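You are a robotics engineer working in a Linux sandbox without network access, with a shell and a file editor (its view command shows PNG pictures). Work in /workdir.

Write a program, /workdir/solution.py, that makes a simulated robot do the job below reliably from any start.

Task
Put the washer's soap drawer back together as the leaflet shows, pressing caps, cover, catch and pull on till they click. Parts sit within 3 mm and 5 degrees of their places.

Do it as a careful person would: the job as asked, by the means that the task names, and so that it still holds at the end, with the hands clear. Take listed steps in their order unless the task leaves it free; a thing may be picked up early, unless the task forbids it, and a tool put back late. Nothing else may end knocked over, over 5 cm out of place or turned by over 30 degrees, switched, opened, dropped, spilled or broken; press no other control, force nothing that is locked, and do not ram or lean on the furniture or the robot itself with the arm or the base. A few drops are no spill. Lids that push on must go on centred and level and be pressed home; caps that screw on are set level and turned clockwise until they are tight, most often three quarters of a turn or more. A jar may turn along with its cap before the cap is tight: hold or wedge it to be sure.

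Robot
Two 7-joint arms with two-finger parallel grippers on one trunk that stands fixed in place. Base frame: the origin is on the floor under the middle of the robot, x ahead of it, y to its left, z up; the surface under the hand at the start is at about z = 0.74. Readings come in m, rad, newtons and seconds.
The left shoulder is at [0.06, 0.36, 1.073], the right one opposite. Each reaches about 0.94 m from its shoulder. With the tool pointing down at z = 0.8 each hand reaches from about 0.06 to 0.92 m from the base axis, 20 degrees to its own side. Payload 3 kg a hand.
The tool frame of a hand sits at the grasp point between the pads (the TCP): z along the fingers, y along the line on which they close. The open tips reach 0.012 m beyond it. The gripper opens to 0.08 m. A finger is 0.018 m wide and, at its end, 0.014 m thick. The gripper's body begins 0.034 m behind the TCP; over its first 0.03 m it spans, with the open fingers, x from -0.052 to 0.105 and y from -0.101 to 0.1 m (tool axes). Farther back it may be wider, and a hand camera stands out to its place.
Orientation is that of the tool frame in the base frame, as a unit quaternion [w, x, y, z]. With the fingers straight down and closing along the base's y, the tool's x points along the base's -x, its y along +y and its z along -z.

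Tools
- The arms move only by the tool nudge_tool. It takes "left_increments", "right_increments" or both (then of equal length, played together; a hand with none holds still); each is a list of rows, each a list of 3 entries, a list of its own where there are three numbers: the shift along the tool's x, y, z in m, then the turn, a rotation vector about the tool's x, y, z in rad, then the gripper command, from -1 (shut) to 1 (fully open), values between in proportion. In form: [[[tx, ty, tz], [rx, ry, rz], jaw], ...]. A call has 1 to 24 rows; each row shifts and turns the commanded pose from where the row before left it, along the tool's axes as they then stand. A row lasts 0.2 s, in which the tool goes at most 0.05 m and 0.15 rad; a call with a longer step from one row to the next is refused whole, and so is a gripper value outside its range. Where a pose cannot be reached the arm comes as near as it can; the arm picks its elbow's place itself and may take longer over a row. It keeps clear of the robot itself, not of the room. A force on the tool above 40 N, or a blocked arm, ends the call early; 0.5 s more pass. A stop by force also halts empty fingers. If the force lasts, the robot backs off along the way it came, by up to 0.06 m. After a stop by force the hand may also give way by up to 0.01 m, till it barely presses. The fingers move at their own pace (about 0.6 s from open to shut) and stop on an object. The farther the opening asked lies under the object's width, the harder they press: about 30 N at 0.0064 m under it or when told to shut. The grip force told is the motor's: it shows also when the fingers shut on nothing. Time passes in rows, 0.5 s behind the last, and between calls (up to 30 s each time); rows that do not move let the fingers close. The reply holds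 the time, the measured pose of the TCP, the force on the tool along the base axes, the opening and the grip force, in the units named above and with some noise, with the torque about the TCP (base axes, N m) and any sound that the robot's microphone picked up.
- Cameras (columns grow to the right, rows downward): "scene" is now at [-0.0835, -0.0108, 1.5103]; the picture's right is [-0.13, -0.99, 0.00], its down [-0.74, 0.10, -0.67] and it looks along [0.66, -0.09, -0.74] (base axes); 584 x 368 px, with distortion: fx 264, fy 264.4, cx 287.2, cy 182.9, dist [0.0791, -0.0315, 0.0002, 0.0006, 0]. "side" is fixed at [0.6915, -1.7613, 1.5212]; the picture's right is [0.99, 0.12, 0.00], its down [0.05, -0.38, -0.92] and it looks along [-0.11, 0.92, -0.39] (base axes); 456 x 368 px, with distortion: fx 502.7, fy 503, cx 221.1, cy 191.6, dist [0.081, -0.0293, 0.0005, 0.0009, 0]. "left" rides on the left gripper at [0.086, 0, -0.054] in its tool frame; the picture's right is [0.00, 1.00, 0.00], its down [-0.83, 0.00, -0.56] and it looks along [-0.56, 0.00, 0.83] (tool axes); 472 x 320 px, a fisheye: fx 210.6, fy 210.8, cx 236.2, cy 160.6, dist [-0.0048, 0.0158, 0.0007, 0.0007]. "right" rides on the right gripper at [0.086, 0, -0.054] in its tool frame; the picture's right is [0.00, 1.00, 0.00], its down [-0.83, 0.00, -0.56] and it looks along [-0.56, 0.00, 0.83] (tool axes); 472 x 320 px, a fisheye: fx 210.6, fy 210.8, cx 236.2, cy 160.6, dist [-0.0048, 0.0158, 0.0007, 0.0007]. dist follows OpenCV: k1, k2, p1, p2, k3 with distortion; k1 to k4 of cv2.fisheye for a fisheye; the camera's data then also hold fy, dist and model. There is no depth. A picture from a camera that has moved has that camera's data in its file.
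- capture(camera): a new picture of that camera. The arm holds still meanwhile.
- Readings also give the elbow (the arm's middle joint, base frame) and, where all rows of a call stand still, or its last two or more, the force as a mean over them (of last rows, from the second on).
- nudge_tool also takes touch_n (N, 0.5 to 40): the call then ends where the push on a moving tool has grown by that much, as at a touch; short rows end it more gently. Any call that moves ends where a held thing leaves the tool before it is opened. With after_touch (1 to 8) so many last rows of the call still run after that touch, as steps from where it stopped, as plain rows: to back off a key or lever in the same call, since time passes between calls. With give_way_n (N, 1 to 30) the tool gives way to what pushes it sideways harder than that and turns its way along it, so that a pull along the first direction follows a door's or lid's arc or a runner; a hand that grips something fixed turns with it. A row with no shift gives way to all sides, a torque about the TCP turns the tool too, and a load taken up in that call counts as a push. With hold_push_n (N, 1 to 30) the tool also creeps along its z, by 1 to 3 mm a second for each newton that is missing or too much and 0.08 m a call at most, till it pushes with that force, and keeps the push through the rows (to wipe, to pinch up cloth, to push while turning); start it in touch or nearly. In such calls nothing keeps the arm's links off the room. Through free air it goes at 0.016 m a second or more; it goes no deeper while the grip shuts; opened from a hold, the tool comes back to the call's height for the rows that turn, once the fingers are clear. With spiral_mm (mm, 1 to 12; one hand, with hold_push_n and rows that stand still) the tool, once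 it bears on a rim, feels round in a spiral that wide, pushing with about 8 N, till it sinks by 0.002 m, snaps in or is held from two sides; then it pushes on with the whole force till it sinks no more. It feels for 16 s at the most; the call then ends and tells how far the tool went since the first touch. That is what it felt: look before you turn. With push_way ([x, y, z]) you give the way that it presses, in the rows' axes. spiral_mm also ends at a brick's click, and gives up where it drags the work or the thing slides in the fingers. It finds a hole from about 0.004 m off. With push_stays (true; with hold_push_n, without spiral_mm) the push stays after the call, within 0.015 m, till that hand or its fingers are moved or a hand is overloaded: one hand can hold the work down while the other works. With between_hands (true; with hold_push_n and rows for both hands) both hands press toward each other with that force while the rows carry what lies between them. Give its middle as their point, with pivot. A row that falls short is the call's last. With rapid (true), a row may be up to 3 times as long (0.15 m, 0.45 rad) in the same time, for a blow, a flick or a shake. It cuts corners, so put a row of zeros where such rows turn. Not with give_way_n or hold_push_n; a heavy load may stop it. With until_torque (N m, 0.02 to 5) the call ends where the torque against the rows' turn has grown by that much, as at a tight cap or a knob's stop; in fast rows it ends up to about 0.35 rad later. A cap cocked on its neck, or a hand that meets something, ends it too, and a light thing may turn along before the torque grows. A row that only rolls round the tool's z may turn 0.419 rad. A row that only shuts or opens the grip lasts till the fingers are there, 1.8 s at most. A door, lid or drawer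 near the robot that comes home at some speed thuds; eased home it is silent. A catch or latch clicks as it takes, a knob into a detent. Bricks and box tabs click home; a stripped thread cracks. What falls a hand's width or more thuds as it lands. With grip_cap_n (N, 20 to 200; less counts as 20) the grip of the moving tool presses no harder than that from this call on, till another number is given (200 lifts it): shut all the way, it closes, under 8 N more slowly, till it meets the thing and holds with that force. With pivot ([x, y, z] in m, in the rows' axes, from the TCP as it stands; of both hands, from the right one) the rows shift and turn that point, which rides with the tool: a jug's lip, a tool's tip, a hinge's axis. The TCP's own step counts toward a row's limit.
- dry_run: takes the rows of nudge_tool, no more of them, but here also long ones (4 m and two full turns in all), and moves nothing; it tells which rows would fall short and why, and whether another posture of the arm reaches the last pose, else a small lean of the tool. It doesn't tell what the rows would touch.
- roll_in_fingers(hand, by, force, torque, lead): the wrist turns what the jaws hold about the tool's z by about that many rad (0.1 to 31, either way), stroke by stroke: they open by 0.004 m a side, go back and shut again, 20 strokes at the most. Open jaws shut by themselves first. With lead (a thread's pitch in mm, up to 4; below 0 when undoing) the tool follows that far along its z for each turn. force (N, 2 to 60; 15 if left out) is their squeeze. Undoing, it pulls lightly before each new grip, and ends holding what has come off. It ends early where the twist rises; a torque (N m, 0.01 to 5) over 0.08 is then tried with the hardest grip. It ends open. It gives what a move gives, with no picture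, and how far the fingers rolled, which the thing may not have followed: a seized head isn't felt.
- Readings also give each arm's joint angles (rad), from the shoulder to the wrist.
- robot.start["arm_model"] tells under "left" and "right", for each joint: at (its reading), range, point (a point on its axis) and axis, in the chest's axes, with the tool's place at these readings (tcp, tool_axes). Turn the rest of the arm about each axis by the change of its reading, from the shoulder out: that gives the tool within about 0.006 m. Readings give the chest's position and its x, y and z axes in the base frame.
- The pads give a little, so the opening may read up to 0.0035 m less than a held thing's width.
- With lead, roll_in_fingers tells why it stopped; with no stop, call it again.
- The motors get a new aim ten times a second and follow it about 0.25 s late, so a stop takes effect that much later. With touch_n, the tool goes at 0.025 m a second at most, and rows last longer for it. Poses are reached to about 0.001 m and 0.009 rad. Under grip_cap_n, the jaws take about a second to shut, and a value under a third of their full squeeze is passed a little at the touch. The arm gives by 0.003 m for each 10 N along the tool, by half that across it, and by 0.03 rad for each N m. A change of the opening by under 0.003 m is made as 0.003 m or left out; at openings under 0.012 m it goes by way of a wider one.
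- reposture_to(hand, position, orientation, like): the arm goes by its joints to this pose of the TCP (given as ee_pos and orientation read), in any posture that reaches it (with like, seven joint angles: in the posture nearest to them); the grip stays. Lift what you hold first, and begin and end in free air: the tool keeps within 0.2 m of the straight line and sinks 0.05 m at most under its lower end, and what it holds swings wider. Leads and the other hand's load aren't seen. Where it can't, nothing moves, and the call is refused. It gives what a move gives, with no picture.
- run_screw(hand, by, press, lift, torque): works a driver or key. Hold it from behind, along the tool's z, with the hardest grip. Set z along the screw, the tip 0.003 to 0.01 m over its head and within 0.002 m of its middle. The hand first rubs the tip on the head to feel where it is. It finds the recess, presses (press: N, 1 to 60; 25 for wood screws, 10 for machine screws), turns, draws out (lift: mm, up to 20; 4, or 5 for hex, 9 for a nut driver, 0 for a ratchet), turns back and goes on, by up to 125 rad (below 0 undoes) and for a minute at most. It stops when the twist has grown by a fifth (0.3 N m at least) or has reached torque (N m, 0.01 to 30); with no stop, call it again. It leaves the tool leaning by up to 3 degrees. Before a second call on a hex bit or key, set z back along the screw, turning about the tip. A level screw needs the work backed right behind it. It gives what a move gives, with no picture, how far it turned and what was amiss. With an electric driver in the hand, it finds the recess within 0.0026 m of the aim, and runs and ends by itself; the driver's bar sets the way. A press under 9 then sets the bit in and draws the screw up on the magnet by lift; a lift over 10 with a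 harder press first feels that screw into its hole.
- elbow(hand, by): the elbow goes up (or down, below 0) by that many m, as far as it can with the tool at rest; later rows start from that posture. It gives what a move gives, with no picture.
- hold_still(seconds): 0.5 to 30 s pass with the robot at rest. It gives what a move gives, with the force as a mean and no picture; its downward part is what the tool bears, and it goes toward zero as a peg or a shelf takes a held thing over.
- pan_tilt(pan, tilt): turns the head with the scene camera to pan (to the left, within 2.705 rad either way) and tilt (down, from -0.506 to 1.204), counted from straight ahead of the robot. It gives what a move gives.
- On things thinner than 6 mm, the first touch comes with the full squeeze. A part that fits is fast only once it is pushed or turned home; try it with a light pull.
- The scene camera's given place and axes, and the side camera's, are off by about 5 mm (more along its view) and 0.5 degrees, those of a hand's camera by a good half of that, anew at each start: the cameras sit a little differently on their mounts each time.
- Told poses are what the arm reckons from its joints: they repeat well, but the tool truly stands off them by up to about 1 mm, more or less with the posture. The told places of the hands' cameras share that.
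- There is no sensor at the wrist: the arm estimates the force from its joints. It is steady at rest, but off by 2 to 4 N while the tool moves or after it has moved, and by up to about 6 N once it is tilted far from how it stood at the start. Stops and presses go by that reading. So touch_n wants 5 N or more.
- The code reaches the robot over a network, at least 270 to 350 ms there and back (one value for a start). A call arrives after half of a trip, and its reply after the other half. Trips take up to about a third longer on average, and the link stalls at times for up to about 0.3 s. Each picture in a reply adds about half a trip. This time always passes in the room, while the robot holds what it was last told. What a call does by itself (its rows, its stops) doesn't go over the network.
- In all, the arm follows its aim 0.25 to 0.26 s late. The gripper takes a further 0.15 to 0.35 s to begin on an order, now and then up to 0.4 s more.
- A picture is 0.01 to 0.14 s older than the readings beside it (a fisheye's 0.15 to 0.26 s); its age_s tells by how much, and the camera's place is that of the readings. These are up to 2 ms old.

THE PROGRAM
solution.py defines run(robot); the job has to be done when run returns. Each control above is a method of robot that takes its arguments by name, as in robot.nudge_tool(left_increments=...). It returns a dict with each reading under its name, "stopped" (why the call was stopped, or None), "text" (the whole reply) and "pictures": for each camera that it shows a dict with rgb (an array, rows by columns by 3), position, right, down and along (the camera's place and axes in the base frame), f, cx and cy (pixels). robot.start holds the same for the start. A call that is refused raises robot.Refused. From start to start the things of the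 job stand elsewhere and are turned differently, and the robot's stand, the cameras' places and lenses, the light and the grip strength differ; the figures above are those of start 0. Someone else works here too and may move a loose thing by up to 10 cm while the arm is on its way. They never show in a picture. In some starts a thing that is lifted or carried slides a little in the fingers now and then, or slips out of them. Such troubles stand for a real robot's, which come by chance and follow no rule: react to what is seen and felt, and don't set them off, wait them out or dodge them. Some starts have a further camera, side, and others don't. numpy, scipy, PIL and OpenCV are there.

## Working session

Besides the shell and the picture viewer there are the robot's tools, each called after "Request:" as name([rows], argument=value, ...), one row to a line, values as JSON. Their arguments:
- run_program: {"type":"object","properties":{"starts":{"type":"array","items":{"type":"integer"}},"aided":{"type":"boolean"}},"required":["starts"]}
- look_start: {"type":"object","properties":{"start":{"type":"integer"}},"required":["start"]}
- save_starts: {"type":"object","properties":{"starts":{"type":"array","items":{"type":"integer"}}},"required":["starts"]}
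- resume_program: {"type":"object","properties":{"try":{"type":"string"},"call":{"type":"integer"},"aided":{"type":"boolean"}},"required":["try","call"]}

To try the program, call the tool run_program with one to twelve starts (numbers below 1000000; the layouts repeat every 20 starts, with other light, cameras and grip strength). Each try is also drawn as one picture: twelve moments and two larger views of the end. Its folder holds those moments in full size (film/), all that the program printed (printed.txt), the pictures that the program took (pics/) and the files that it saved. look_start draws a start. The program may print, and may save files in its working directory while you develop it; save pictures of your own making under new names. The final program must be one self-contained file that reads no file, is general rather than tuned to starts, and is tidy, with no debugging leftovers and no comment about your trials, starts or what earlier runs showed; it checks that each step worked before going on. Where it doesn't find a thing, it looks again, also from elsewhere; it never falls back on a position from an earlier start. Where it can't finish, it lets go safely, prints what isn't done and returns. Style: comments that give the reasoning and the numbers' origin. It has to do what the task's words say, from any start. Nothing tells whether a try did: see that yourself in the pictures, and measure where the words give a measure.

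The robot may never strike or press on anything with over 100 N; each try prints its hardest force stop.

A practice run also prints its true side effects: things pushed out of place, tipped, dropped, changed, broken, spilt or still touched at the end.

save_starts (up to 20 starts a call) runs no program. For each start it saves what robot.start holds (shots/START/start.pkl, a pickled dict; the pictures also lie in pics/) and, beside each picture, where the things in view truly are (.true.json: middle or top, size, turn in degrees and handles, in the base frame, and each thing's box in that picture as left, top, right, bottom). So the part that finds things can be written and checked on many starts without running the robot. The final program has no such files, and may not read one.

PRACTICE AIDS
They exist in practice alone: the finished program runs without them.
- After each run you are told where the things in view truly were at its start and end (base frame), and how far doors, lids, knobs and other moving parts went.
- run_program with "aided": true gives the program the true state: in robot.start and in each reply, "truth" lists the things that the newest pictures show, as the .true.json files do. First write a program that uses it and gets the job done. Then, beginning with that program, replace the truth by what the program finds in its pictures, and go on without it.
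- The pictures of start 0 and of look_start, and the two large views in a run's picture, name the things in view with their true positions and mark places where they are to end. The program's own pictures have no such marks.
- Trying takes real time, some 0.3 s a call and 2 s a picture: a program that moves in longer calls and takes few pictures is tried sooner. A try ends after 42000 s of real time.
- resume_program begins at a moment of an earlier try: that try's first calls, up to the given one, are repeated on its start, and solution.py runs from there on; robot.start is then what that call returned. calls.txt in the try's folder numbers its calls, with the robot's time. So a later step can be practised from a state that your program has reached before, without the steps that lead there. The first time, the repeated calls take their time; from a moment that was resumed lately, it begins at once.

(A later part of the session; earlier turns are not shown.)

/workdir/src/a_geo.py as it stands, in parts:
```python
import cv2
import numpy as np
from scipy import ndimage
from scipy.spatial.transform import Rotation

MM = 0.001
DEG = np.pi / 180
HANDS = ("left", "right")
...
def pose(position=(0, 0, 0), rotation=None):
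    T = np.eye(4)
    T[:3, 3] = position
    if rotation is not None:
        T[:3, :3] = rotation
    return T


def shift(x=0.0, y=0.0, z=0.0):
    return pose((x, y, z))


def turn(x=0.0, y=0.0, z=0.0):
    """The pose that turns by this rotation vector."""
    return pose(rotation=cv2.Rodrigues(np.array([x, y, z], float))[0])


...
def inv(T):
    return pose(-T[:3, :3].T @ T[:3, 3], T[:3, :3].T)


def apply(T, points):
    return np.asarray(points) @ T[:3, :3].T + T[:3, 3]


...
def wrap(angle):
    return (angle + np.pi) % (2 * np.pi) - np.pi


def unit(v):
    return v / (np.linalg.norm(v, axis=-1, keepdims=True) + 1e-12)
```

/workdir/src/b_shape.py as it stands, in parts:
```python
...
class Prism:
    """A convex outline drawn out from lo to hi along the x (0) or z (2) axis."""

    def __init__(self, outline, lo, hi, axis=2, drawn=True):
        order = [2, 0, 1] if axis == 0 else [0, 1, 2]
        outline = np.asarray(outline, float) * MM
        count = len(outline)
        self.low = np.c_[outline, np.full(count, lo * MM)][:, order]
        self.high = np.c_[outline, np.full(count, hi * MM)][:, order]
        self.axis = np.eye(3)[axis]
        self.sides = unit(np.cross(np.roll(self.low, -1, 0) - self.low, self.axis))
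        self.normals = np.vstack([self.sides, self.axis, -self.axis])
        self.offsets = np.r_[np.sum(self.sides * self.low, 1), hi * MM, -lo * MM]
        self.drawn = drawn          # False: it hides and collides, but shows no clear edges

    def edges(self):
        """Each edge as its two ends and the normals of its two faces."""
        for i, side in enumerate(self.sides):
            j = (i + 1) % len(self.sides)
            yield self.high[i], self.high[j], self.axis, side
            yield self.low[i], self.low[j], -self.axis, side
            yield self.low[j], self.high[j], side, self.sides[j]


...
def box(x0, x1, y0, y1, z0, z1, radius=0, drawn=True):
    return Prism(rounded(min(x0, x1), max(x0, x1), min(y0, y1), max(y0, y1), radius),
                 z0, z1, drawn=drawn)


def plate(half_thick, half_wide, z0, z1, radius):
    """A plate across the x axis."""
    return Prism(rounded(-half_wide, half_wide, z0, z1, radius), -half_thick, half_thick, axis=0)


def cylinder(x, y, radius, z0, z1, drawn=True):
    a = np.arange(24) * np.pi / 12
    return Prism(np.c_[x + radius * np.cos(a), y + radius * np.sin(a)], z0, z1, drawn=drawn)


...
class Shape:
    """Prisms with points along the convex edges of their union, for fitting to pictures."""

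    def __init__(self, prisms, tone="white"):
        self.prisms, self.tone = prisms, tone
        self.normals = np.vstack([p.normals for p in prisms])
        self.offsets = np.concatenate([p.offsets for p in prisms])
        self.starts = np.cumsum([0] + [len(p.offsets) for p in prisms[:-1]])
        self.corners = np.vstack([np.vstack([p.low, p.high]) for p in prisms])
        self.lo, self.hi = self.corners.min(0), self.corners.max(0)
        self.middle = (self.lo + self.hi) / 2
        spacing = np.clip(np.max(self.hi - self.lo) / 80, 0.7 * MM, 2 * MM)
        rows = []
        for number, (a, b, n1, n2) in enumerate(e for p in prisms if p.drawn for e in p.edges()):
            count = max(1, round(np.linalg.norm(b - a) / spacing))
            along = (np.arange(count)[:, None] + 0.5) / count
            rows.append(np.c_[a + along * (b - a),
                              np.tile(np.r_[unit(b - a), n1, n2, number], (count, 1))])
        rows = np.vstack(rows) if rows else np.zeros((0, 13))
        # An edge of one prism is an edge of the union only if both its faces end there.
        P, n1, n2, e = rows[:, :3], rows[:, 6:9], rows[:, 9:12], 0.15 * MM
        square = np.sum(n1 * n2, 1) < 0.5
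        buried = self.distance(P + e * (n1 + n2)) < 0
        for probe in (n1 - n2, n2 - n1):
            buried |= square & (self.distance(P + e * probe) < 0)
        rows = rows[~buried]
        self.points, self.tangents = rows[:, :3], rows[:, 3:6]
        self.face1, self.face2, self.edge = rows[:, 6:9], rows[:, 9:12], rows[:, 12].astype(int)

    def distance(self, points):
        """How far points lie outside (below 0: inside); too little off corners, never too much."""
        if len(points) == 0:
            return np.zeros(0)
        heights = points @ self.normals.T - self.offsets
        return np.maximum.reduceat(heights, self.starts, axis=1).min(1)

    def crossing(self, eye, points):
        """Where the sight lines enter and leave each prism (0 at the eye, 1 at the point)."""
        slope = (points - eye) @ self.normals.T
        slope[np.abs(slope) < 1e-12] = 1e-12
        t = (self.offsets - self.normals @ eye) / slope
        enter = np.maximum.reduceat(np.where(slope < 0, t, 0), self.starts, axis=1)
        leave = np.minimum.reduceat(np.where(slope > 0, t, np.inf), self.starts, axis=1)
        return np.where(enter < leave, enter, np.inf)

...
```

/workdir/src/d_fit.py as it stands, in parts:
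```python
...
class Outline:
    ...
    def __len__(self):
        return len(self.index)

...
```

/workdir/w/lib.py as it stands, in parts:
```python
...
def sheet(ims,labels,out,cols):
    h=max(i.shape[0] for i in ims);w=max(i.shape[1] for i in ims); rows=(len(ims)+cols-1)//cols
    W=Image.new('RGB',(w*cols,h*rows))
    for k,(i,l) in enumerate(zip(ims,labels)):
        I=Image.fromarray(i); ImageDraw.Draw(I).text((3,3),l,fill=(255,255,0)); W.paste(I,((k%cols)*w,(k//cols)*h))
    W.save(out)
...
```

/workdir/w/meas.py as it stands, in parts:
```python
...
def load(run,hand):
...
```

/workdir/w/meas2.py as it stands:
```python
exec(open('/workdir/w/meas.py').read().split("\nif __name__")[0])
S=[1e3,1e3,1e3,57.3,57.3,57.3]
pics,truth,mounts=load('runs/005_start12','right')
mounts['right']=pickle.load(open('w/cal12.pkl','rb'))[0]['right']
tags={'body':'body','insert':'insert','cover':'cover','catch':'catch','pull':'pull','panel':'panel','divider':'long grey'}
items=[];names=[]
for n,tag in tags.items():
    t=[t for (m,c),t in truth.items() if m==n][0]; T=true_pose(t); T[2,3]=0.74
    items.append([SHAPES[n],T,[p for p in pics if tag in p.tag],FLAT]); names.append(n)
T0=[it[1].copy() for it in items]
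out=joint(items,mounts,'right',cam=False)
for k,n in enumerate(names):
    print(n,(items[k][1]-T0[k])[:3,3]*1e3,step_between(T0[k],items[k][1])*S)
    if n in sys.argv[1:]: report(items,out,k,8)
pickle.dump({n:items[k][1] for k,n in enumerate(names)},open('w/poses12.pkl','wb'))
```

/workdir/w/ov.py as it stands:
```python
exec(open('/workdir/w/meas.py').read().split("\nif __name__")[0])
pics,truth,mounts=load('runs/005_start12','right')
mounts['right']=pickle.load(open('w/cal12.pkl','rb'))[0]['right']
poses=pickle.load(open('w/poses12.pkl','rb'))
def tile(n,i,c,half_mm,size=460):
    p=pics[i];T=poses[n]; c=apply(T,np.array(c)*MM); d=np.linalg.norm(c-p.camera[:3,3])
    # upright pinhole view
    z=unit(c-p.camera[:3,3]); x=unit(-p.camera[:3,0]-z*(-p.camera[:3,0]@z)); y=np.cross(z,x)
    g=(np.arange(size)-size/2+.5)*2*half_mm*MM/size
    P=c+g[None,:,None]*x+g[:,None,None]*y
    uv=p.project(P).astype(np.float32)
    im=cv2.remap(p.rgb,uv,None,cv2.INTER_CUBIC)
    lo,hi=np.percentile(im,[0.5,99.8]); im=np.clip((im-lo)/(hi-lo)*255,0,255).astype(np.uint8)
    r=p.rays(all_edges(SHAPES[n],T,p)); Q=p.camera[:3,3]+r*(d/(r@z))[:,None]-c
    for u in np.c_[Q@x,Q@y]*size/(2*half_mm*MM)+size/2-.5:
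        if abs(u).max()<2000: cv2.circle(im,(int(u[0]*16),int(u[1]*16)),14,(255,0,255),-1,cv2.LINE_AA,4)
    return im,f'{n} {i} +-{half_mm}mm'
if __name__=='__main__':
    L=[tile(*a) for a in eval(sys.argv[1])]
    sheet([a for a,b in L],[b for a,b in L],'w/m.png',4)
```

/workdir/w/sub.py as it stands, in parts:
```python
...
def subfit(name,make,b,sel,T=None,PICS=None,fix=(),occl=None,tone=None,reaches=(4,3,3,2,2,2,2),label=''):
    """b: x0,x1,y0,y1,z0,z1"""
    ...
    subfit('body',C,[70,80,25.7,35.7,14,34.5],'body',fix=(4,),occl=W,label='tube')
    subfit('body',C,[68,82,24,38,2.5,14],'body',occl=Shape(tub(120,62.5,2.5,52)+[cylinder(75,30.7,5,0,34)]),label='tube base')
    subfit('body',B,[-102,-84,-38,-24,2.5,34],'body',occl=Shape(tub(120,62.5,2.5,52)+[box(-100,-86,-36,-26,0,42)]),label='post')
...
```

```bash
cd /workdir; cat > src/c_parts.py <<'E'


def ribs(x, y, along, depth, z0, z1):
    """A pair of guide ribs that stand out by depth along the x (0) or y (1) axis from (x, y)."""
    gap, thick = 2.3, 2.2
    if along == 0:
        return [box(x, x + depth, y + s * gap, y + s * (gap + thick), z0, z1) for s in (-1, 1)]
    return [box(x + s * gap, x + s * (gap + thick), y, y + depth, z0, z1) for s in (-1, 1)]


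SHAPES = {
    "body": Shape(tub(120, 62.5, 2.5, 52)
                  + ribs(117.5, 0, 0, -6, 0, 46) + ribs(-117.5, 0, 0, 6, 0, 46)
                  + ribs(31, 60, 1, -6, 0, 46) + ribs(-31, -60, 1, 6, 0, 46)
                  + [cylinder(75, 31, 7.3, 0, 15.5), cylinder(75, 31, 4.8, 0, 34),
                     box(-101.3, -83.3, -38, -24, 0, 35.5), box(-98.3, -86.3, -35.2, -26.8, 0, 44),
                     box(120, 125, -12, 12, 2.5, 50), box(125, 129, -22, 22, 2.5, 51)]),
    "divider": Shape([box(-116, 116, -1.7, 1.7, 0, 46)]
                     + ribs(31, 1.5, 1, 6, 0, 44) + ribs(-31, -1.5, 1, -6, 0, 44), "grey"),
    "green": Shape([plate(1.8, 28, 0, 51, 3)], "green"),
    "gate": Shape([plate(1.8, 28, 0, 44, 2), plate(1.8, 13, 20, 60, 6)], "orange"),
    "insert": Shape(tub(66, 28, 2.5, 42) + [box(18.5, 21.5, -27, 27, 0, 38),
                                            cylinder(-28, 0, 4.8, 0, 30)], "blue"),
    "cover": Shape([box(-66, 66, -27.5, 27.5, 7.5, 10.3, 3), box(-22, 22, -3.5, 3.5, 8, 26, 1),
                    box(-63, 63, -25, 25, 0, 8, drawn=False)], "blue"),
    "catch": Shape([box(-15, 15, -10, 10, 12, 22, 4), box(-13, 13, -9, 9, 0, 13, 2)], "red"),
    "cap": Shape([cylinder(0, 0, 9, 0, 27)], "purple"),
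    "panel": Shape([box(-10, 10, -75, 75, 0, 71, 2), box(10, 28, -52, 52, 4, 21.7),
                    cylinder(19, 36, 3, 20, 31), cylinder(19, -36, 3, 20, 31)]),
    "pull": Shape([box(-8.5, 8.5, -52, 52, 0, 20, 4)], "silver"),
    "rack": Shape([box(-110, 110, -55, 55, 0, 6)], "orange"),
}
E
python3 w/meas2.py; cat > w/sub2.py <<'E'
exec(open('/workdir/w/sub.py').read().split("\nif __name__")[0])
W=Shape(tub(66,28,2.5,42))
subfit('insert',B,[-66,66,-28,28,0,42],'insert',label='outer')
subfit('insert',C,[-33,-23,-5,5,14,30],'insert',fix=(4,),occl=W,label='tube')
subfit('insert',C,[-35.3,-20.7,-7.3,7.3,2.5,12],'insert',occl=Shape(tub(66,28,2.5,42)+[cylinder(-28,0,4.8,0,30)]),label='tube base')
subfit('insert',B,[18.5,21.5,-25.5,25.5,2.5,38],'insert',fix=(2,3,4),occl=W,label='cross')
subfit('cover',B,[-66,66,-27.5,27.5,7.5,10.3],'cover',label='plate')
subfit('cover',B,[-22,22,-3.5,3.5,10.3,26],'cover',label='rib')
subfit('cover',B,[-62,62,-24,24,0,7.5],'cover',label='lip',fix=(5,),occl=Shape([box(-66, 66, -27.5, 27.5, 7.5, 10.3, 3)]))
PW=Shape([box(-10, 10, -75, 75, 0, 71, 2)])
subfit('panel',B,[-10,10,-75,75,0,71],'panel',label='plate',occl=Shape([box(10,28,-52,52,4,21.7)]))
subfit('panel',B,[10,28,-52,52,4,21.7],'panel',label='ledge',occl=PW,fix=(0,))
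for s in(-1,1): subfit('panel',C,[16,22,s*36-3,s*36+3,21.7,31],'panel',label='peg',occl=PW,fix=(4,))
subfit('pull',B,[-8.5,8.5,-52,52,0,20],'pull')
subfit('catch',B,[-15,15,-10,10,12,22],'catch')
subfit('divider',B,[-116,116,-1.7,1.7,0,46],'long grey')
print([ (i,p.tag) for i,p in enumerate(pics)])
E
python3 w/sub2.py
```

```text
body [0.78 1.9  0.  ] [ 1.19  1.68  0.   -0.   -0.   -0.04]
insert [-0.15  1.54 -0.  ] [ 0.15 -1.54 -0.    0.    0.   -0.13]
cover [ 0.58  1.97 -0.  ] [-1.07 -1.75 -0.    0.    0.   -0.11]
catch [0.36 1.57 0.  ] [ 0.66 -1.47  0.   -0.   -0.    0.31]
pull [ 0.35  1.97 -0.  ] [ 1.42  1.41 -0.    0.    0.   -0.49]
panel [-0.21  1.83  0.  ] [ 1.43 -1.17  0.    0.    0.   -0.  ]
divider [0.34 1.34 0.  ] [ 1.36 -0.24  0.    0.   -0.   -0.35]
insert outer [-66.33  66.23 -27.98  27.97  -0.19  41.83] centre [-0.05 -0.  ] size [132.56  55.95  42.02] sd [0.03 0.03 0.02 0.02 0.08 0.03]
insert tube [-33.36 -23.14  -5.12   5.27  14.    30.19] centre [-28.25   0.08] size [10.22 10.38 16.19] sd [0.05 0.05 0.06 0.05 0.   0.06]
insert tube base [-35.68 -20.31  -7.8    7.27   4.23  10.84] centre [-28.    -0.26] size [15.37 15.07  6.61] sd [0.08 0.06 0.09 0.07 0.15 0.15]
insert cross [ 18.21  22.05 -25.5   25.5    2.5   36.91] centre [20.13  0.  ] size [ 3.84 51.   34.41] sd [0.02 0.02 0.   0.   0.   0.03]
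cover plate [-66.67  66.18 -27.85  27.83   7.31  10.15] centre [-0.24 -0.01] size [132.85  55.68   2.83] sd [0.05 0.02 0.02 0.02 0.03 0.02]
cover rib [-21.73  21.38  -3.68   3.47  10.66  26.1 ] centre [-0.18 -0.11] size [43.11  7.16 15.45] sd [0.04 0.04 0.02 0.03 0.04 0.02]
cover lip [-62.53  62.47 -24.1   23.91  -1.23   7.5 ] centre [-0.03 -0.09] size [125.    48.01   8.73] sd [0.46 0.4  0.41 0.41 0.48 0.  ]
panel plate [ -9.91   9.99 -73.61  73.56   0.3   71.22] centre [ 0.04 -0.03] size [ 19.9  147.17  70.91] sd [0.02 0.02 0.04 0.04 0.06 0.02]
panel ledge [ 10.    27.62 -51.62  51.76   1.06  21.78] centre [18.81  0.07] size [ 17.62 103.38  20.72] sd [0.   0.02 0.05 0.04 0.06 0.03]
panel peg [ 17.48  21.76 -37.82 -32.06  21.7   31.6 ] centre [ 19.62 -34.94] size [4.28 5.75 9.9 ] sd [0.08 0.08 0.08 0.07 0.   0.1 ]
panel peg [17.13 21.54 32.25 38.27 21.7  32.18] centre [19.34 35.26] size [ 4.41  6.02 10.48] sd [0.07 0.07 0.07 0.07 0.   0.1 ]
pull  [ -8.6    8.62 -51.79  51.94  -0.3   19.81] centre [0.01 0.07] size [ 17.22 103.73  20.11] sd [0.02 0.02 0.03 0.08 0.05 0.02]
catch  [-14.96  14.93  -9.83   9.92  11.62  22.  ] centre [-0.02  0.05] size [29.9  19.75 10.38] sd [0.03 0.03 0.03 0.03 0.05 0.02]
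divider  [-116.2   116.8    -1.91    2.22    0.6    46.43] centre [0.3  0.16] size [233.     4.13  45.83] sd [0.08 0.16 0.08 0.07 0.14 0.09]
[(0, 'body 0 13 88'), (1, 'body 0.07 13 88'), (2, 'body -0.07 13 88'), (3, 'body 0.08 13 50'), (4, 'body -0.11 13 45'), (5, 'body 0 58 55'), (6, 'body 0 103 55'), (7, 'body 0.08 103 50'), (8, 'body -0.07 103 50'), (9, 'body -0.07 160 55'), (10, 'body 0.11 170 50'), (11, 'body 0 -32 55'), (12, 'body 0 -77 55'), (13, 'body 0.08 -77 50'), (14, 'body -0.07 -77 50'), (15, 'light blue softener insert 0 88'), (16, 'light blue softener insert 0 50'), (17, 'light blue softener insert 90 50'), (18, 'light blue softener insert 135 50'), (19, 'light blue softener cover 15 88'), (20, 'light blue softener cover 15 40'), (21, 'light blue softener cover 105 35'), (22, 'light blue softener cover -75 35'), (23, 'red release catch -37 88'), (24, 'red release catch -37 30'), (25, 'red release catch 53 30'), (26, 'red release catch 8 40'), (27, 'red release catch 143 40'), (28, 'silver drawer pull 35 88'), (29, 'silver drawer pull 35 30'), (30, 'silver drawer pull 125 35'), (31, 'silver drawer pull 170 35'), (32, 'white front panel -44 88'), (33, 'white front panel -44 35'), (34, 'white front panel 136 35'), (35, 'white front panel 46 45'), (36, 'white front panel 136 70'), (37, 'white front panel -44 65'), (38, 'long grey divider -4 50'), (39, 'long grey divider 50 50'), (40, 'cap -119 40'), (41, 'cap -29 35')]
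```

```bash
cd /workdir; python3 w/ov.py "[('body',0,(0,0,30),150),('body',5,(0,0,30),150),('body',3,(100,0,30),60),('body',4,(-95,-20,30),50),('insert',17,(0,0,20),80),('cover',20,(0,0,10),80),('panel',33,(10,0,30),90),('panel',34,(0,0,30),90),('pull',29,(0,0,10),65),('pull',28,(0,0,10),65),('divider',38,(0,0,20),130),('catch',26,(0,0,10),30)]"
```

```text
(no output)
```

View /workdir/w/m.png

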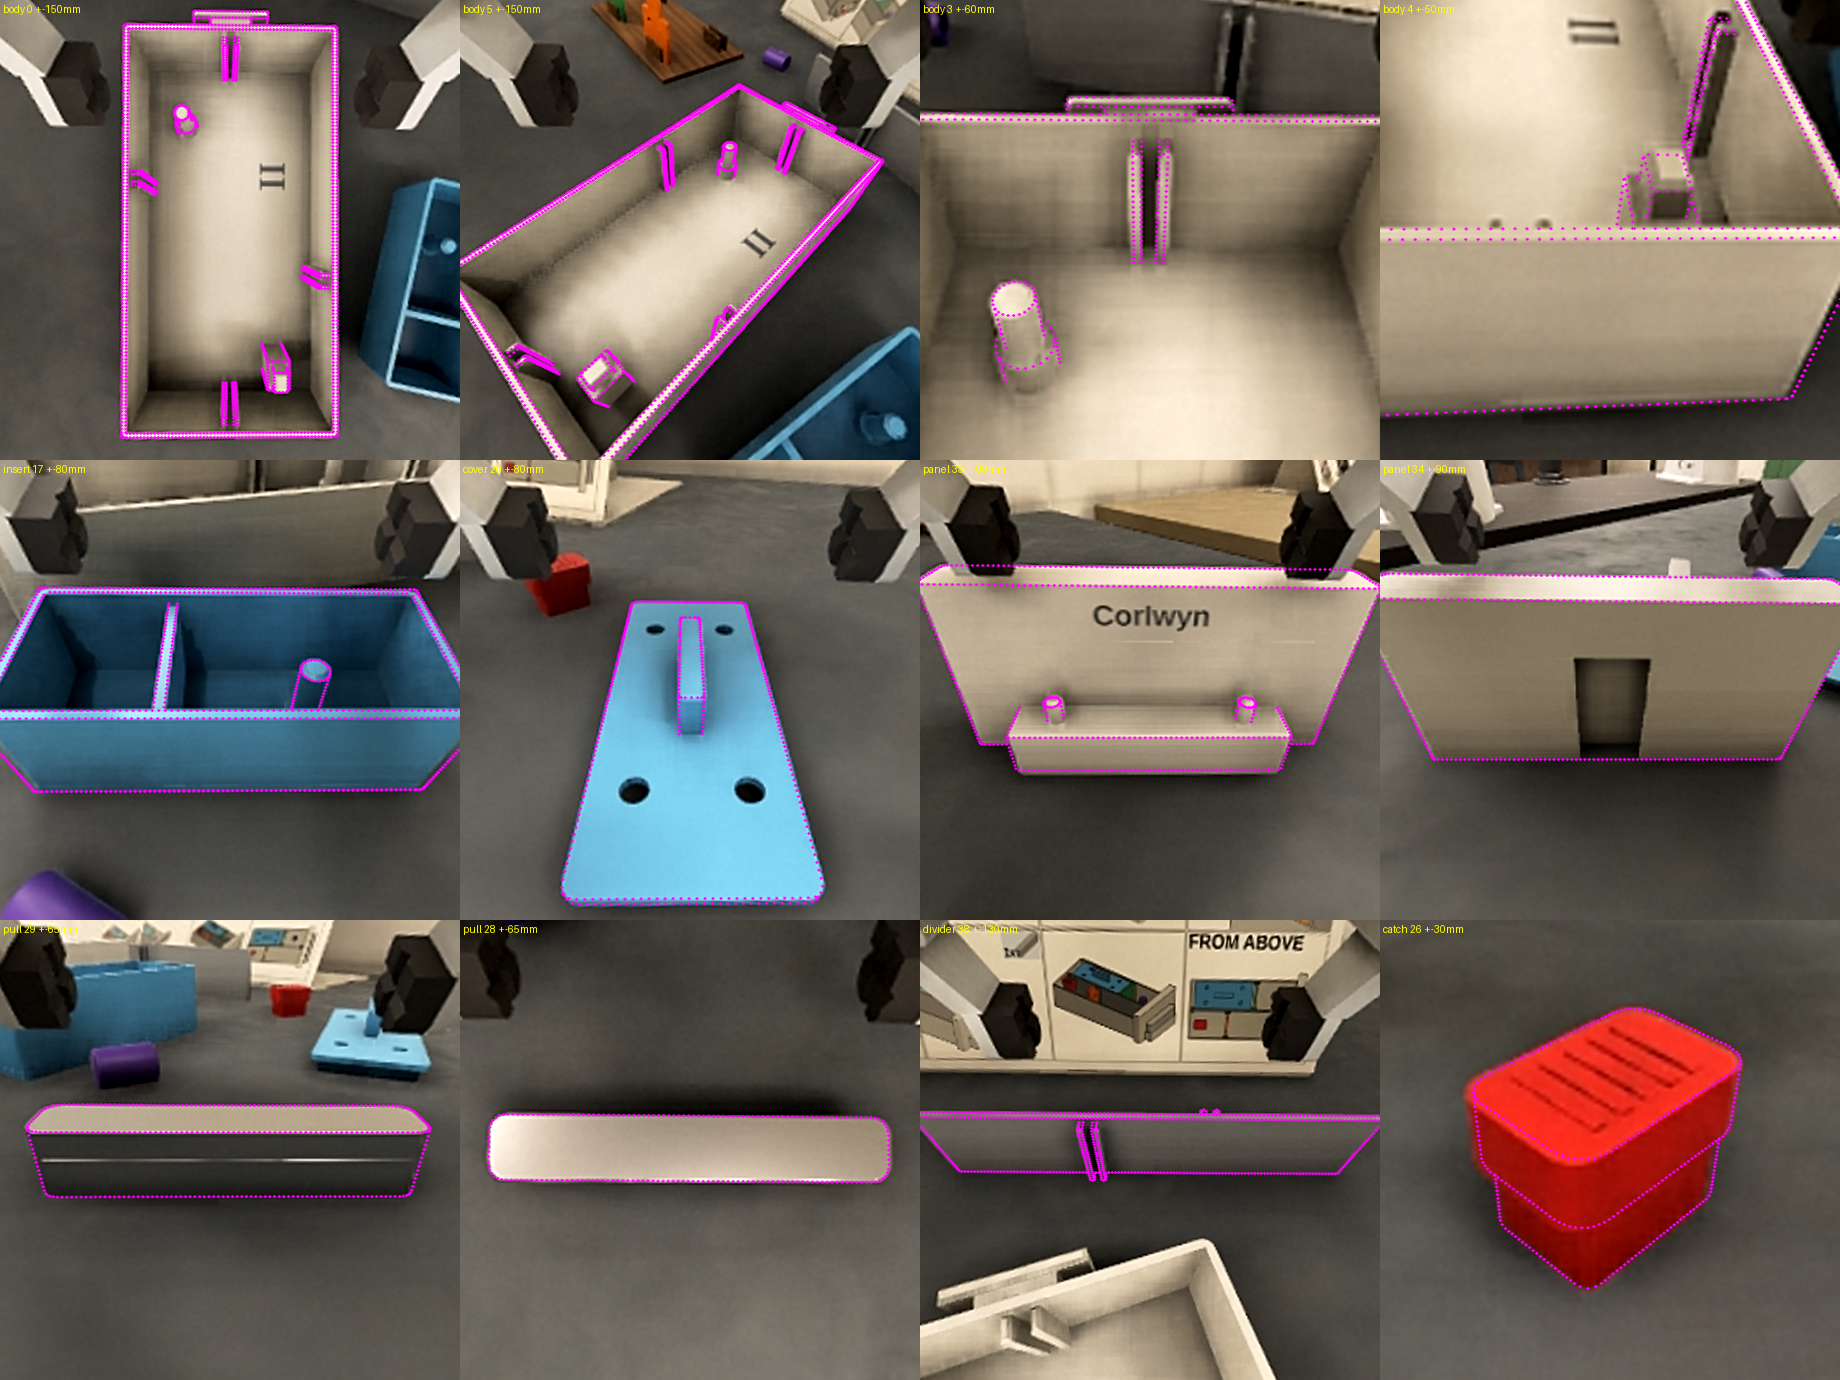

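```bash
cd /workdir; head -c 1500 runs/005_start12/calls.txt; echo; ls runs/005_start12 runs/007_start12; python3 - <<'E'
import pickle,numpy as np
np.set_printoptions(precision=3,suppress=True,linewidth=200)
for s in list(range(0,20,2))+[20,22]:
    d=pickle.load(open(f'shots/{s}/start.pkl','rb'))
    print(s,d['chest position'],d['chest axes'][0],d['left_ee_pos'],d['left_joint angles'],d['right_ee_pos'],d['right_joint angles'])
log=pickle.load(open('runs/007_start12/log.pkl','rb'))
print([(i,r['tag']) for i,r in enumerate(log)])
E
```

```text
1 2.9 s nudge_tool
2 3.1 s dry_run
3 5.2 s nudge_tool
4 6.4 s nudge_tool
5 6.7 s capture
6 8.3 s nudge_tool
7 8.6 s capture
8 10.2 s nudge_tool
9 10.5 s dry_run
10 12.3 s nudge_tool
11 13.8 s nudge_tool
12 14.1 s capture
13 15.7 s nudge_tool
14 16.0 s dry_run
15 17.9 s nudge_tool
16 19.4 s nudge_tool
17 19.7 s capture
18 21.3 s nudge_tool
19 21.6 s dry_run
20 23.4 s nudge_tool
21 24.8 s nudge_tool
22 25.1 s capture
23 26.7 s nudge_tool
24 27.0 s dry_run
25 29.0 s nudge_tool
26 30.1 s nudge_tool
27 30.4 s capture
28 31.5 s nudge_tool
29 31.9 s dry_run
30 33.9 s nudge_tool
31 35.3 s nudge_tool
32 35.6 s capture
33 37.0 s nudge_tool
34 37.3 s capture
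35 38.6 s nudge_tool
36 39.0 s dry_run
37 40.9 s nudge_tool
38 42.3 s nudge_tool
39 42.6 s capture
40 44.2 s nudge_tool
41 44.5 s dry_run
42 47.0 s nudge_tool
43 48.4 s nudge_tool
44 48.7 s capture
45 50.2 s nudge_tool
46 50.5 s dry_run
47 52.5 s nudge_tool
48 54.1 s nudge_tool
49 54.5 s capture
50 56.1 s nudge_tool
51 56.4 s dry_run
52 61.8 s reposture_to
53 63.0 s nudge_tool
54 63.3 s capture
55 64.4 s nudge_tool
56 64.8 s dry_run
57 66.8 s nudge_tool
58 68.2 s nudge_tool
59 68.6 s capture
60 69.9 s nudge_tool
61 70.4 s capture
62 72.0 s nudge_tool
63 72.2 s dry_run
64 74.0 s nudge_tool
65 75.4 s nudge_tool
66 75.7 s capture
67 77.3 s nudge_tool
68 77.6 s dry_run
69 80.6 s nudge_tool
70 82.0 s nudge_tool
71 82.4 s capture
72 83.9 s nudge_tool
73 84.3 s dry_run
74 86.1 s nudge_tool
75 87.5 s nudge_tool
76 87.8 s capture
77 89.4 s n
runs/005_start12:
calls.txt
film
film.png
log.pkl
pics
printed.txt
solution.py

runs/007_start12:
calls.txt
film
film.png
log.pkl
pics
printed.txt
solution.py
0 [0.0001, 0.0, 1.0728] [1.0, 0.0004, 0.0] [0.4067, 0.0558, 1.0506] [0.616, -0.236, 0.101, 2.386, 0.028, 0.99, 0.698] [0.5124, -0.4447, 1.0056] [-0.188, -0.175, 0.003, 2.45, 0.0, 0.867, -0.187]
2 [0.0001, 0.0001, 1.0731] [1.0, 0.0004, 0.0] [0.5062, 0.1326, 1.0238] [0.367, -0.084, 0.103, 2.295, 0.01, 0.929, 0.463] [0.4598, -0.3379, 1.0371] [0.009, -0.41, 0.045, 2.588, 0.023, 0.962, 0.037]
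4 [0.0, -0.0, 1.0729] [1.0, 0.0, 0.0] [0.5423, 0.2587, 0.996] [0.138, -0.066, 0.068, 2.354, 0.005, 0.852, 0.202] [0.5257, -0.1923, 1.0322] [0.241, -0.112, 0.103, 2.306, 0.014, 0.948, 0.335]
6 [-0.0, 0.0, 1.073] [1.0, 0.0004, 0.0] [0.5424, 0.2535, 1.0051] [0.138, -0.077, 0.08, 2.342, 0.009, 0.876, 0.213] [0.6074, -0.2619, 1.0769] [0.101, 0.021, 0.077, 2.028, -0.002, 1.093, 0.178]
8 [-0.0001, 0.0001, 1.073] [1.0, 0.0004, 0.0] [0.6002, 0.164, 1.0668] [0.23, 0.086, 0.122, 1.974, -0.012, 1.082, 0.358] [0.5178, -0.3752, 1.022] [-0.03, -0.208, -0.003, 2.438, -0.002, 0.911, -0.033]
10 [0.0002, 0.0001, 1.073] [1.0, 0.0004, 0.0] [0.4462, 0.2555, 1.0725] [0.106, -0.457, 0.147, 2.527, 0.073, 1.068, 0.204] [0.5913, -0.262, 1.0564] [0.098, -0.007, 0.084, 2.115, 0.002, 1.035, 0.18]
12 [0.0, -0.0001, 1.0731] [1.0, 0.0, 0.0] [0.49, 0.1595, 1.0929] [0.305, -0.237, 0.124, 2.274, 0.033, 1.103, 0.41] [0.5061, -0.2387, 1.0163] [0.173, -0.187, 0.091, 2.431, 0.021, 0.895, 0.25]
14 [0.0001, 0.0002, 1.0728] [1.0, 0.0004, 0.0] [0.5684, 0.1337, 1.0408] [0.321, 0.056, 0.099, 2.08, -0.007, 1.005, 0.424] [0.445, -0.3638, 1.0724] [-0.007, -0.503, -0.003, 2.569, -0.002, 1.077, -0.009]
16 [-0.0, -0.0001, 1.073] [1.0, 0.0004, 0.0] [0.478, 0.0806, 1.0512] [0.475, -0.112, 0.113, 2.251, 0.016, 1.002, 0.578] [0.5582, -0.4185, 1.0745] [-0.133, -0.138, 0.016, 2.22, 0.002, 1.059, -0.122]
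18 [-0.0001, -0.0, 1.0731] [1.0, 0.0, 0.0] [0.5455, 0.3074, 1.068] [0.042, -0.173, 0.065, 2.274, 0.012, 1.038, 0.099] [0.6184, -0.1833, 1.0643] [0.223, 0.12, 0.086, 1.936, -0.01, 1.087, 0.314]
20 [0.0, -0.0001, 1.0729] [1.0, 0.0, 0.0] [0.5869, 0.1078, 1.0127] [0.351, 0.168, 0.099, 2.012, -0.021, 0.963, 0.461] [0.5142, -0.3998, 1.0476] [-0.091, -0.246, 0.003, 2.407, 0.002, 0.981, -0.089]
22 [-0.0, 0.0, 1.0729] [1.0, 0.0004, 0.0] [0.4801, 0.0703, 1.0069] [0.524, -0.033, 0.079, 2.285, 0.003, 0.888, 0.602] [0.5027, -0.3857, 1.0516] [-0.068, -0.29, 0.009, 2.438, 0.003, 0.993, -0.061]
[(0, 'hand 0 1'), (1, 'own 0 1'), (2, 'hand -90 1'), (3, 'own -90 1'), (4, 'hand -90 -1'), (5, 'own -90 -1'), (6, 'hand 0 -1'), (7, 'own 0 -1'), (8, 'hand 90 -1'), (9, 'own 90 -1'), (10, 'hand 90 -0.5'), (11, 'own 90 -0.5')]
```

```bash
cd /workdir; cat > w/t1.py <<'E'
exec(open('/workdir/w/lib.py').read())
log=pickle.load(open('runs/007_start12/log.pkl','rb'))
ims=[];lab=[]
for r in log:
    for h,p in r['pictures'].items():
        if r['tag'] in('hand 0 1','hand -90 1','hand -90 -1','own 0 1','own 0 -1','own 90 -0.5'):
            ims.append(cv2.resize(p['rgb'],None,fx=1.4,fy=1.4,interpolation=cv2.INTER_CUBIC)); lab.append(r['tag'])
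sheet(ims,lab,'w/m.png',3)
E
python3 w/t1.py
```

```text
(no output)
```

View /workdir/w/m.png

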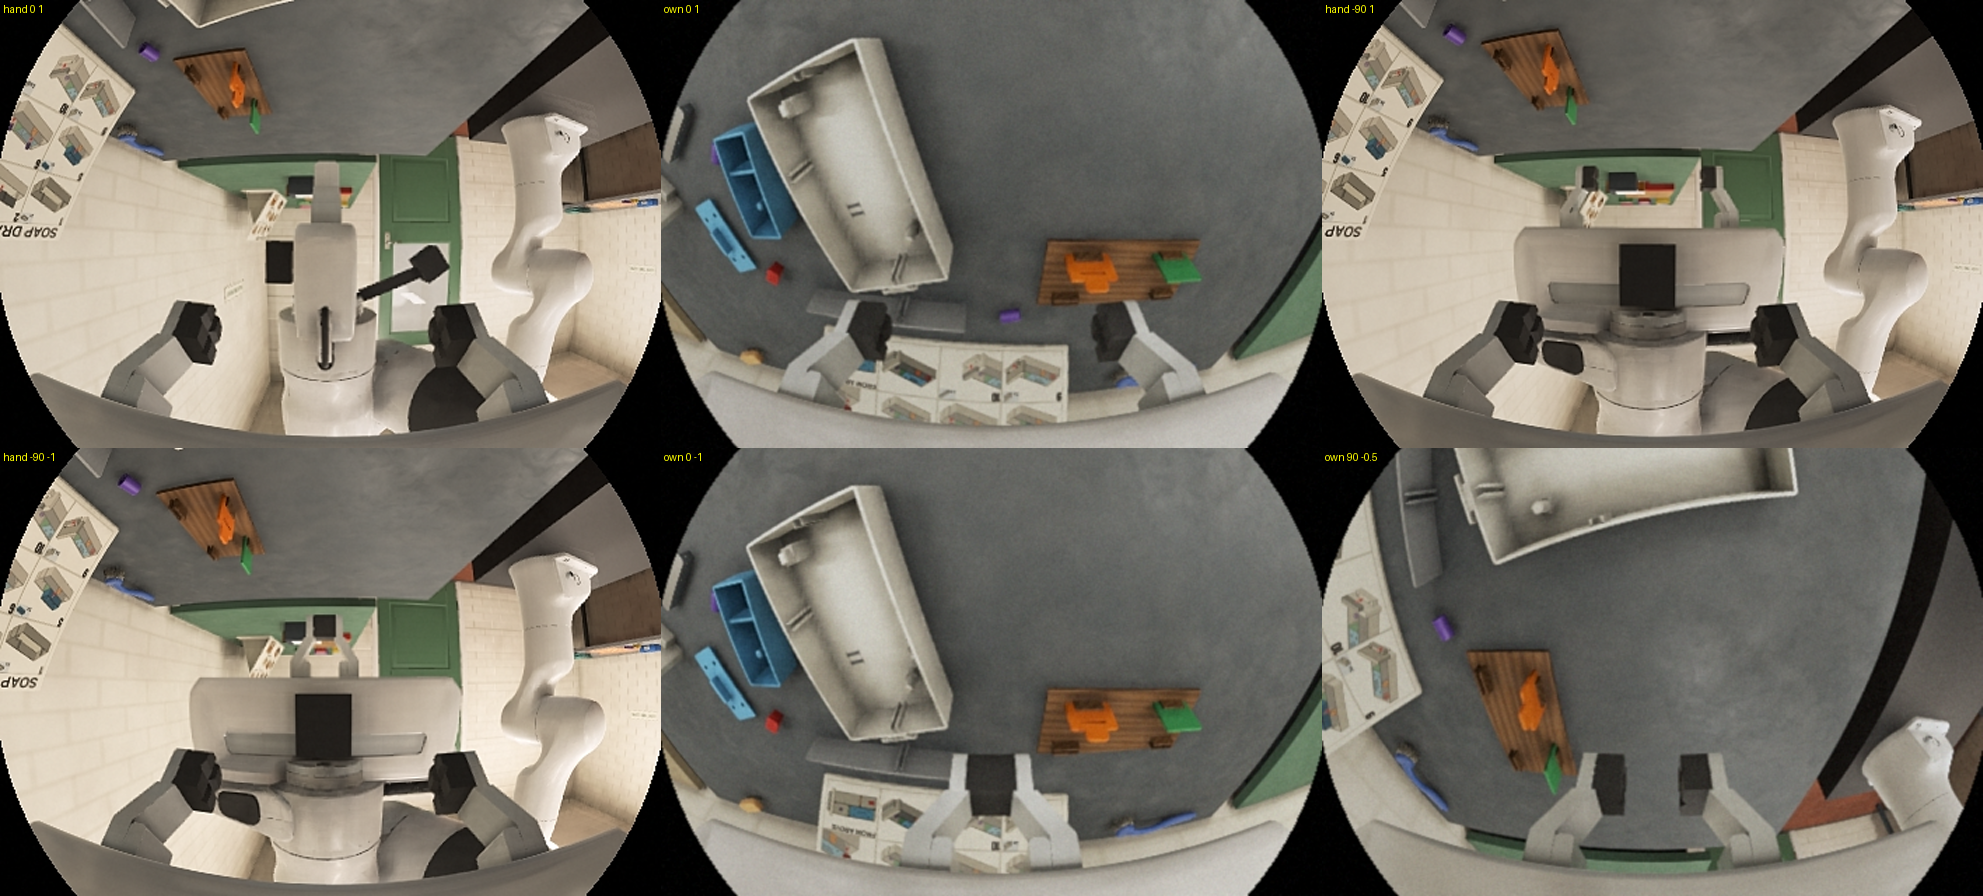

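```bash
cd /workdir; python3 - <<'E'
import re
s=open('src/b_shape.py').read()
s=s.replace('''along the x (0) or z (2) axis."""''','''along the x (0), y (1) or z (2) axis."""''')
s=s.replace("order = [2, 0, 1] if axis == 0 else [0, 1, 2]","order = np.roll([0, 1, 2], axis + 1)")
s=s.replace('''        outline = np.asarray(outline, float) * MM
        count = len(outline)
''','''        outline = np.asarray(outline, float)[ConvexHull(outline).vertices] * MM
        count = len(outline)
''')
s=s.replace('''        spacing = np.clip(np.max(self.hi - self.lo) / 80, 0.7 * MM, 2 * MM)
''','''        self.wire = np.vstack([np.linspace(a, b, 1 + int(np.linalg.norm(b - a) / mesh), endpoint=False)
                               for p in prisms for a, b, _, _ in p.edges()])
        spacing = np.clip(np.max(self.hi - self.lo) / 80, 0.7 * MM, 2 * MM)
''')
s=s.replace('def __init__(self, prisms, tone="white"):','def __init__(self, prisms, tone="white", mesh=3 * MM):')
s=s.replace('''    def crossing(self''','''    def nearest(self, points, far):
        """The least distance of these points, or far if none is nearer."""
        points = points[np.all((points > self.lo - far) & (points < self.hi + far), 1)]
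        return min(far, self.distance(points).min()) if len(points) else far

    def crossing(self''')
s+='''

def gap(one, A, other, B, far):
    """The room between two shapes at poses A and B, or far if there is more."""
    D = inv(A) @ B
    reach = (np.linalg.norm(one.hi - one.lo) + np.linalg.norm(other.hi - other.lo)) / 2
    if np.linalg.norm(apply(D, other.middle) - one.middle) > reach + far:
        return far
    return min(one.nearest(apply(D, other.wire), far), other.nearest(apply(inv(D), one.wire), far))
'''
open('src/b_shape.py','w').write(s)
s=open('src/a_geo.py').read()
s=s.replace("import cv2\n","from functools import lru_cache\n\nimport cv2\n").replace("from scipy.spatial.transform","from scipy.spatial import ConvexHull\nfrom scipy.spatial.transform")
open('src/a_geo.py','w').write(s)
E
cat > src/e_arm.py <<'E'


# ----------------------------------------------------------------------------
# The hands' shape and the arms' kinematics.
# ----------------------------------------------------------------------------

DOWN = turn(y=np.pi)                        # the fingers point straight down
LENS = pose((0.086, 0, -0.054), np.array([[0, 1, 0], [-0.8268, 0, -0.5625], [-0.5625, 0, 0.8268]]).T)
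TIP = 12 * MM                               # the fingers reach this far beyond the TCP
PAD = 3.5 * MM                              # the middle of the pads lies this far beyond it
WIDEST = 80 * MM

# Palm, the box on its back, the camera on its stalk, and the wrist with its knob.
PALM = [Prism([(-34, -19), (-34, 19), (-100, 32), (-100, -32)], -102, 102, 1, False),
        box(-55, -25, -17, 17, -81, -42, drawn=False),
        Prism([(-72, 25), (-90, 25), (-46, 94), (-56, 108), (-68, 114), (-84, 100)], -14, 14, 1, False),
        box(-46, 46, -46, 46, -210, -100, 30, False), box(-28, 28, -87, 87, -160, -105, 20, False)]


@lru_cache(None)
def hand_shape(opening_mm, palm=PALM[:0].__len__() == 0):
    pass
E
cat > src/e_arm.py <<'E'


# ----------------------------------------------------------------------------
# The hands' shape and the arms' kinematics.
# ----------------------------------------------------------------------------

DOWN = turn(y=np.pi)                        # the fingers point straight down
LENS = pose((0.086, 0, -0.054), np.array([[0, 1, 0], [-0.8268, 0, -0.5625], [-0.5625, 0, 0.8268]]).T)
TIP = 12 * MM                               # the fingers reach this far beyond the TCP
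PAD = 3.5 * MM                              # the middle of the pads lies this far beyond it
WIDEST = 80 * MM

# The palm, the box on its back, the camera on its stalk, and the wrist with its knob.
PALM = Shape([Prism([(-34, -19), (-34, 19), (-100, 32), (-100, -32)], -102, 102, 1, False),
              box(-55, -25, -17, 17, -81, -42, drawn=False),
              Prism([(-72, 25), (-90, 25), (-46, 94), (-56, 108), (-68, 114), (-84, 100)], -14, 14, 1, False),
              box(-46, 46, -46, 46, -210, -100, 30, False), box(-28, 28, -87, 87, -160, -105, 20, False)],
             mesh=10 * MM)


@lru_cache(None)
def fingers_at(half):
    """Both fingers, half mm from the middle: 14 mm thick at the pads, 26 mm farther back."""
    pad = [(0, 12), (14, 12), (14, -5), (0, -5)]
    shank = [(3, -5), (14, -5), (26, -22), (26, -35), (3, -35)]
    return Shape([Prism([(side * (half + y), z) for y, z in outline], -wide, wide, 0, False)
                  for side in (-1, 1) for outline, wide in ((pad, 9), (shank, 10.5))])


def fingers(opening):
    return fingers_at(round(opening / MM) / 2)


def viewpoint(target, heading, slope, distance):
    """The tool's pose whose camera looks at the target along a heading, down by a slope."""
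    level = turn(z=heading) @ turn(y=slope)
    T = level @ turn(y=-np.arcsin(LENS[2, 2])) @ DOWN
    return shift(*(target - distance * level[:3, 0] - T[:3, :3] @ LENS[:3, 3])) @ T


class Arm:
    """Kinematics from robot.start["arm_model"], for many postures at once."""

    STRETCHED = 0.55        # the elbow's reading where the arm is all but straight

    def __init__(self, model, chest):
        self.at, self.range = np.array(model["at"]), np.array(model["range"])
        self.points, self.axes = apply(chest, model["point"]), unit(np.array(model["axis"]) @ chest[:3, :3].T)
        axes = Rotation.from_matrix(np.array(model["tool_axes"]).T).as_matrix()
        self.tool = chest @ pose(model["tcp"], axes)
        self.range[3, 0] = self.STRETCHED
        self.shoulder = self.points[0]

    def frames(self, q):
        """The tool's poses and the joints' points and axes at postures q (n x 7)."""
        R, t = np.tile(np.eye(3), (len(q), 1, 1)), np.zeros((len(q), 3))
        points, axes = [], []
        for point, axis, angle in zip(self.points, self.axes, (q - self.at).T):
            points.append(R @ point + t)
            axes.append(R @ axis)
            K = np.cross(np.eye(3), axis)
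            R = R @ (np.eye(3) + np.sin(angle)[:, None, None] * K + (1 - np.cos(angle))[:, None, None] * K @ K)
            t = points[-1] - R @ point
        T = np.tile(np.eye(4), (len(q), 1, 1))
        T[:, :3, :3], T[:, :3, 3] = R, t
        return T @ self.tool, np.stack(points, 1), np.stack(axes, 1)

    def solve(self, targets, seed=None):
        """Postures with the elbow up for these poses, and the room (rad) left to the joints' ends.

        The room is below 0 where a pose is out of reach.
        """
        targets = np.asarray(targets).reshape(-1, 4, 4)
        q = np.tile(self.at if seed is None else seed, (len(targets), 1))
        if seed is None:
            out, now = targets[:, :2, 3] - self.shoulder[:2], self.tool[:2, 3] - self.shoulder[:2]
            q[:, 0] += self.axes[0, 2] * (np.arctan2(out[:, 1], out[:, 0]) - np.arctan2(now[1], now[0]))
            T, _, axes = self.frames(q)
            D = np.swapaxes(T[:, :3, :3], 1, 2) @ targets[:, :3, :3]
            roll = np.arctan2(D[:, 1, 0] - D[:, 0, 1], D[:, 0, 0] + D[:, 1, 1])
            q[:, 6] += roll * np.sum(axes[:, 6] * T[:, :3, 2], 1)
        for damping in np.r_[np.full(12, 1e-2), np.full(12, 1e-3), np.full(4, 1e-5)]:
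            T, points, axes = self.frames(q)
            twist = Rotation.from_matrix(targets[:, :3, :3] @ np.swapaxes(T[:, :3, :3], 1, 2)).as_rotvec()
            miss = np.c_[targets[:, :3, 3] - T[:, :3, 3], 0.3 * twist]
            J = np.concatenate([np.cross(axes, T[:, None, :3, 3] - points), 0.3 * axes], 2)
            wish = -q * [0, 0, 0.3, 0, 0, 0, 0] * (damping > 1e-4)
            rest = miss - np.einsum("njk,nj->nk", J, wish)
            square = np.swapaxes(J, 1, 2) @ J + damping * np.eye(6)
            q += np.clip(wish + (J @ np.linalg.solve(square, rest[..., None]))[..., 0], -0.4, 0.4)
            q[:, :6] = np.clip(q[:, :6], *self.range[:6].T)
        if seed is None:
            q[:, 6] = self.range[6].mean() + wrap(q[:, 6] - self.range[6].mean())
        room = np.minimum(q - self.range[:, 0], self.range[:, 1] - q).min(1)
        return q, np.where(np.linalg.norm(miss, axis=1) < 1 * MM, room, -1)

    def balls(self, q):
        """Middles of balls of radius LINK that fill the upper arm, the forearm and the wrist."""
        _, points, axes = self.frames(np.reshape(q, (-1, 7)))
        shoulder, elbow, wrist = points[:, 0], points[:, 3], points[:, 4]
        last = points[:, 6] + axes[:, 6] * np.sum((wrist - points[:, 6]) * axes[:, 6], 1)[:, None]
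        return np.concatenate([np.linspace(shoulder, elbow, 4, endpoint=False, axis=1),
                               np.linspace(elbow, wrist, 7, axis=1), last[:, None]], 1)


LINK = 0.075
E
cat > w/t2.py <<'E'
exec(open('/workdir/w/lib.py').read())
import time
d=pickle.load(open('shots/0/start.pkl','rb'))
chest=pose(d['chest position'],np.array(d['chest axes']).T)
arms={h:Arm(d['arm_model'][h],chest) for h in HANDS}
np.set_printoptions(precision=3)
for s in (2,4,8):
    e=pickle.load(open(f'shots/{s}/start.pkl','rb'))
    for h in HANDS:
        print(arms[h].frames(np.array([e[h+'_joint angles']]))[0][0,:3,3],e[h+'_ee_pos'],arms[h].solve(shift(*e[h+'_ee_pos'])@DOWN))
T=[shift(x,0.36,0.76)@turn(z=a)@DOWN for x in np.arange(0.3,0.92,0.01) for a in (0,)]
t=time.time();q,r=arms['left'].solve(T);print(time.time()-t,r)
T=[shift(0.6,0.0,0.76)@turn(z=a*DEG)@turn(y=p*DEG)@DOWN for p in (0,-35,50) for a in range(0,360,20)]
for h in HANDS:
    q,r=arms[h].solve(T);print(r.reshape(3,-1).round(2))
V=viewpoint(np.array([.6,0,.74]),0.3,40*DEG,0.2)@LENS; print(V, V[:3,3]+0.2*V[:3,2])
print(len(PALM.wire),len(fingers(0.02).wire),{k:len(v.wire) for k,v in SHAPES.items()})
t=time.time()
for i in range(100): g=gap(PALM,shift(z=0.03)@DOWN,SHAPES['body'],np.eye(4),0.02)
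print(g,time.time()-t)
E
python3 w/t2.py
```

```text
[0.507 0.133 1.024] [0.5062, 0.1326, 1.0238] (array([[ 0.469, -0.084,  0.002,  2.296,  0.   ,  0.929,  0.471]]), array([0.741]))
[ 0.46  -0.338  1.037] [0.4598, -0.3379, 1.0371] (array([[ 0.055, -0.41 ,  0.   ,  2.588,  0.   ,  0.963,  0.055]]), array([0.449]))
[0.543 0.259 0.996] [0.5423, 0.2587, 0.996] (array([[ 0.205, -0.066,  0.002,  2.355,  0.   ,  0.853,  0.207]]), array([0.682]))
[ 0.525 -0.192  1.032] [0.5257, -0.1923, 1.0322] (array([[ 0.345, -0.112,  0.   ,  2.305,  0.   ,  0.948,  0.346]]), array([0.732]))
[0.6   0.164 1.066] [0.6002, 0.164, 1.0668] (array([[ 0.346,  0.084,  0.002,  1.974, -0.   ,  1.083,  0.348]]), array([1.063]))
[ 0.518 -0.375  1.022] [0.5178, -0.3752, 1.022] (array([[-0.034, -0.207,  0.   ,  2.437,  0.   ,  0.912, -0.033]]), array([0.6]))
0.01791238784790039 [-1.    -1.    -1.    -1.     0.021  0.048  0.075  0.102  0.13   0.158  0.187  0.216  0.245  0.274  0.303  0.333  0.363  0.394  0.424  0.455  0.487  0.518  0.55   0.583  0.615  0.649  0.682  0.716
  0.751  0.786  0.821  0.857  0.894  0.931  0.969  1.008  1.048  1.037  1.017  0.996  0.974  0.952  0.929  0.905  0.88   0.854  0.826  0.798  0.767  0.735  0.7    0.662  0.582  0.491  0.383  0.242
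 -1.    -1.    -1.    -1.    -1.    -1.    -1.   ]
[[ 0.95  0.95  0.78  0.43  0.08 -0.27  0.06  0.41  0.76  0.95  0.95  0.95  0.95  0.95  0.95  0.95  0.95  0.95]
 [-0.02 -0.05 -0.13 -0.23 -0.18 -0.01  0.19  0.37  0.4   0.56  0.72  0.82  0.9   0.95  0.98  0.36  0.22  0.25]
 [-1.    0.42  0.69  0.82  0.91  0.97 -0.01 -1.   -1.    0.81  0.95  0.89  0.78  0.63  0.22 -1.   -1.   -1.  ]]
[[ 0.95  0.95  0.95  0.95  0.95  0.95  0.95  0.95  0.95  0.95  0.75  0.4   0.05 -0.26  0.09  0.44  0.79  0.95]
 [-0.02  0.25  0.22  0.36  0.98  0.95  0.9   0.82  0.72  0.56  0.4   0.37  0.19 -0.02 -0.19 -0.23 -0.12 -0.05]
 [-1.   -1.   -1.   -1.    0.22  0.63  0.78  0.89  0.95  0.84 -1.   -1.   -0.28  0.97  0.91  0.82  0.69  0.42]]
[[-0.296  0.614  0.732  0.454]
 [ 0.955  0.19   0.226 -0.045]
 [ 0.     0.766 -0.643  0.869]
 [ 0.     0.     0.     1.   ]] [0.6  0.   0.74]
714 364 {'body': 3364, 'divider': 688, 'green': 188, 'gate': 324, 'insert': 1476, 'cover': 736, 'catch': 296, 'cap': 288, 'panel': 1108, 'pull': 284, 'rack': 456}
0.011999999999684208 0.0253751277923584
```

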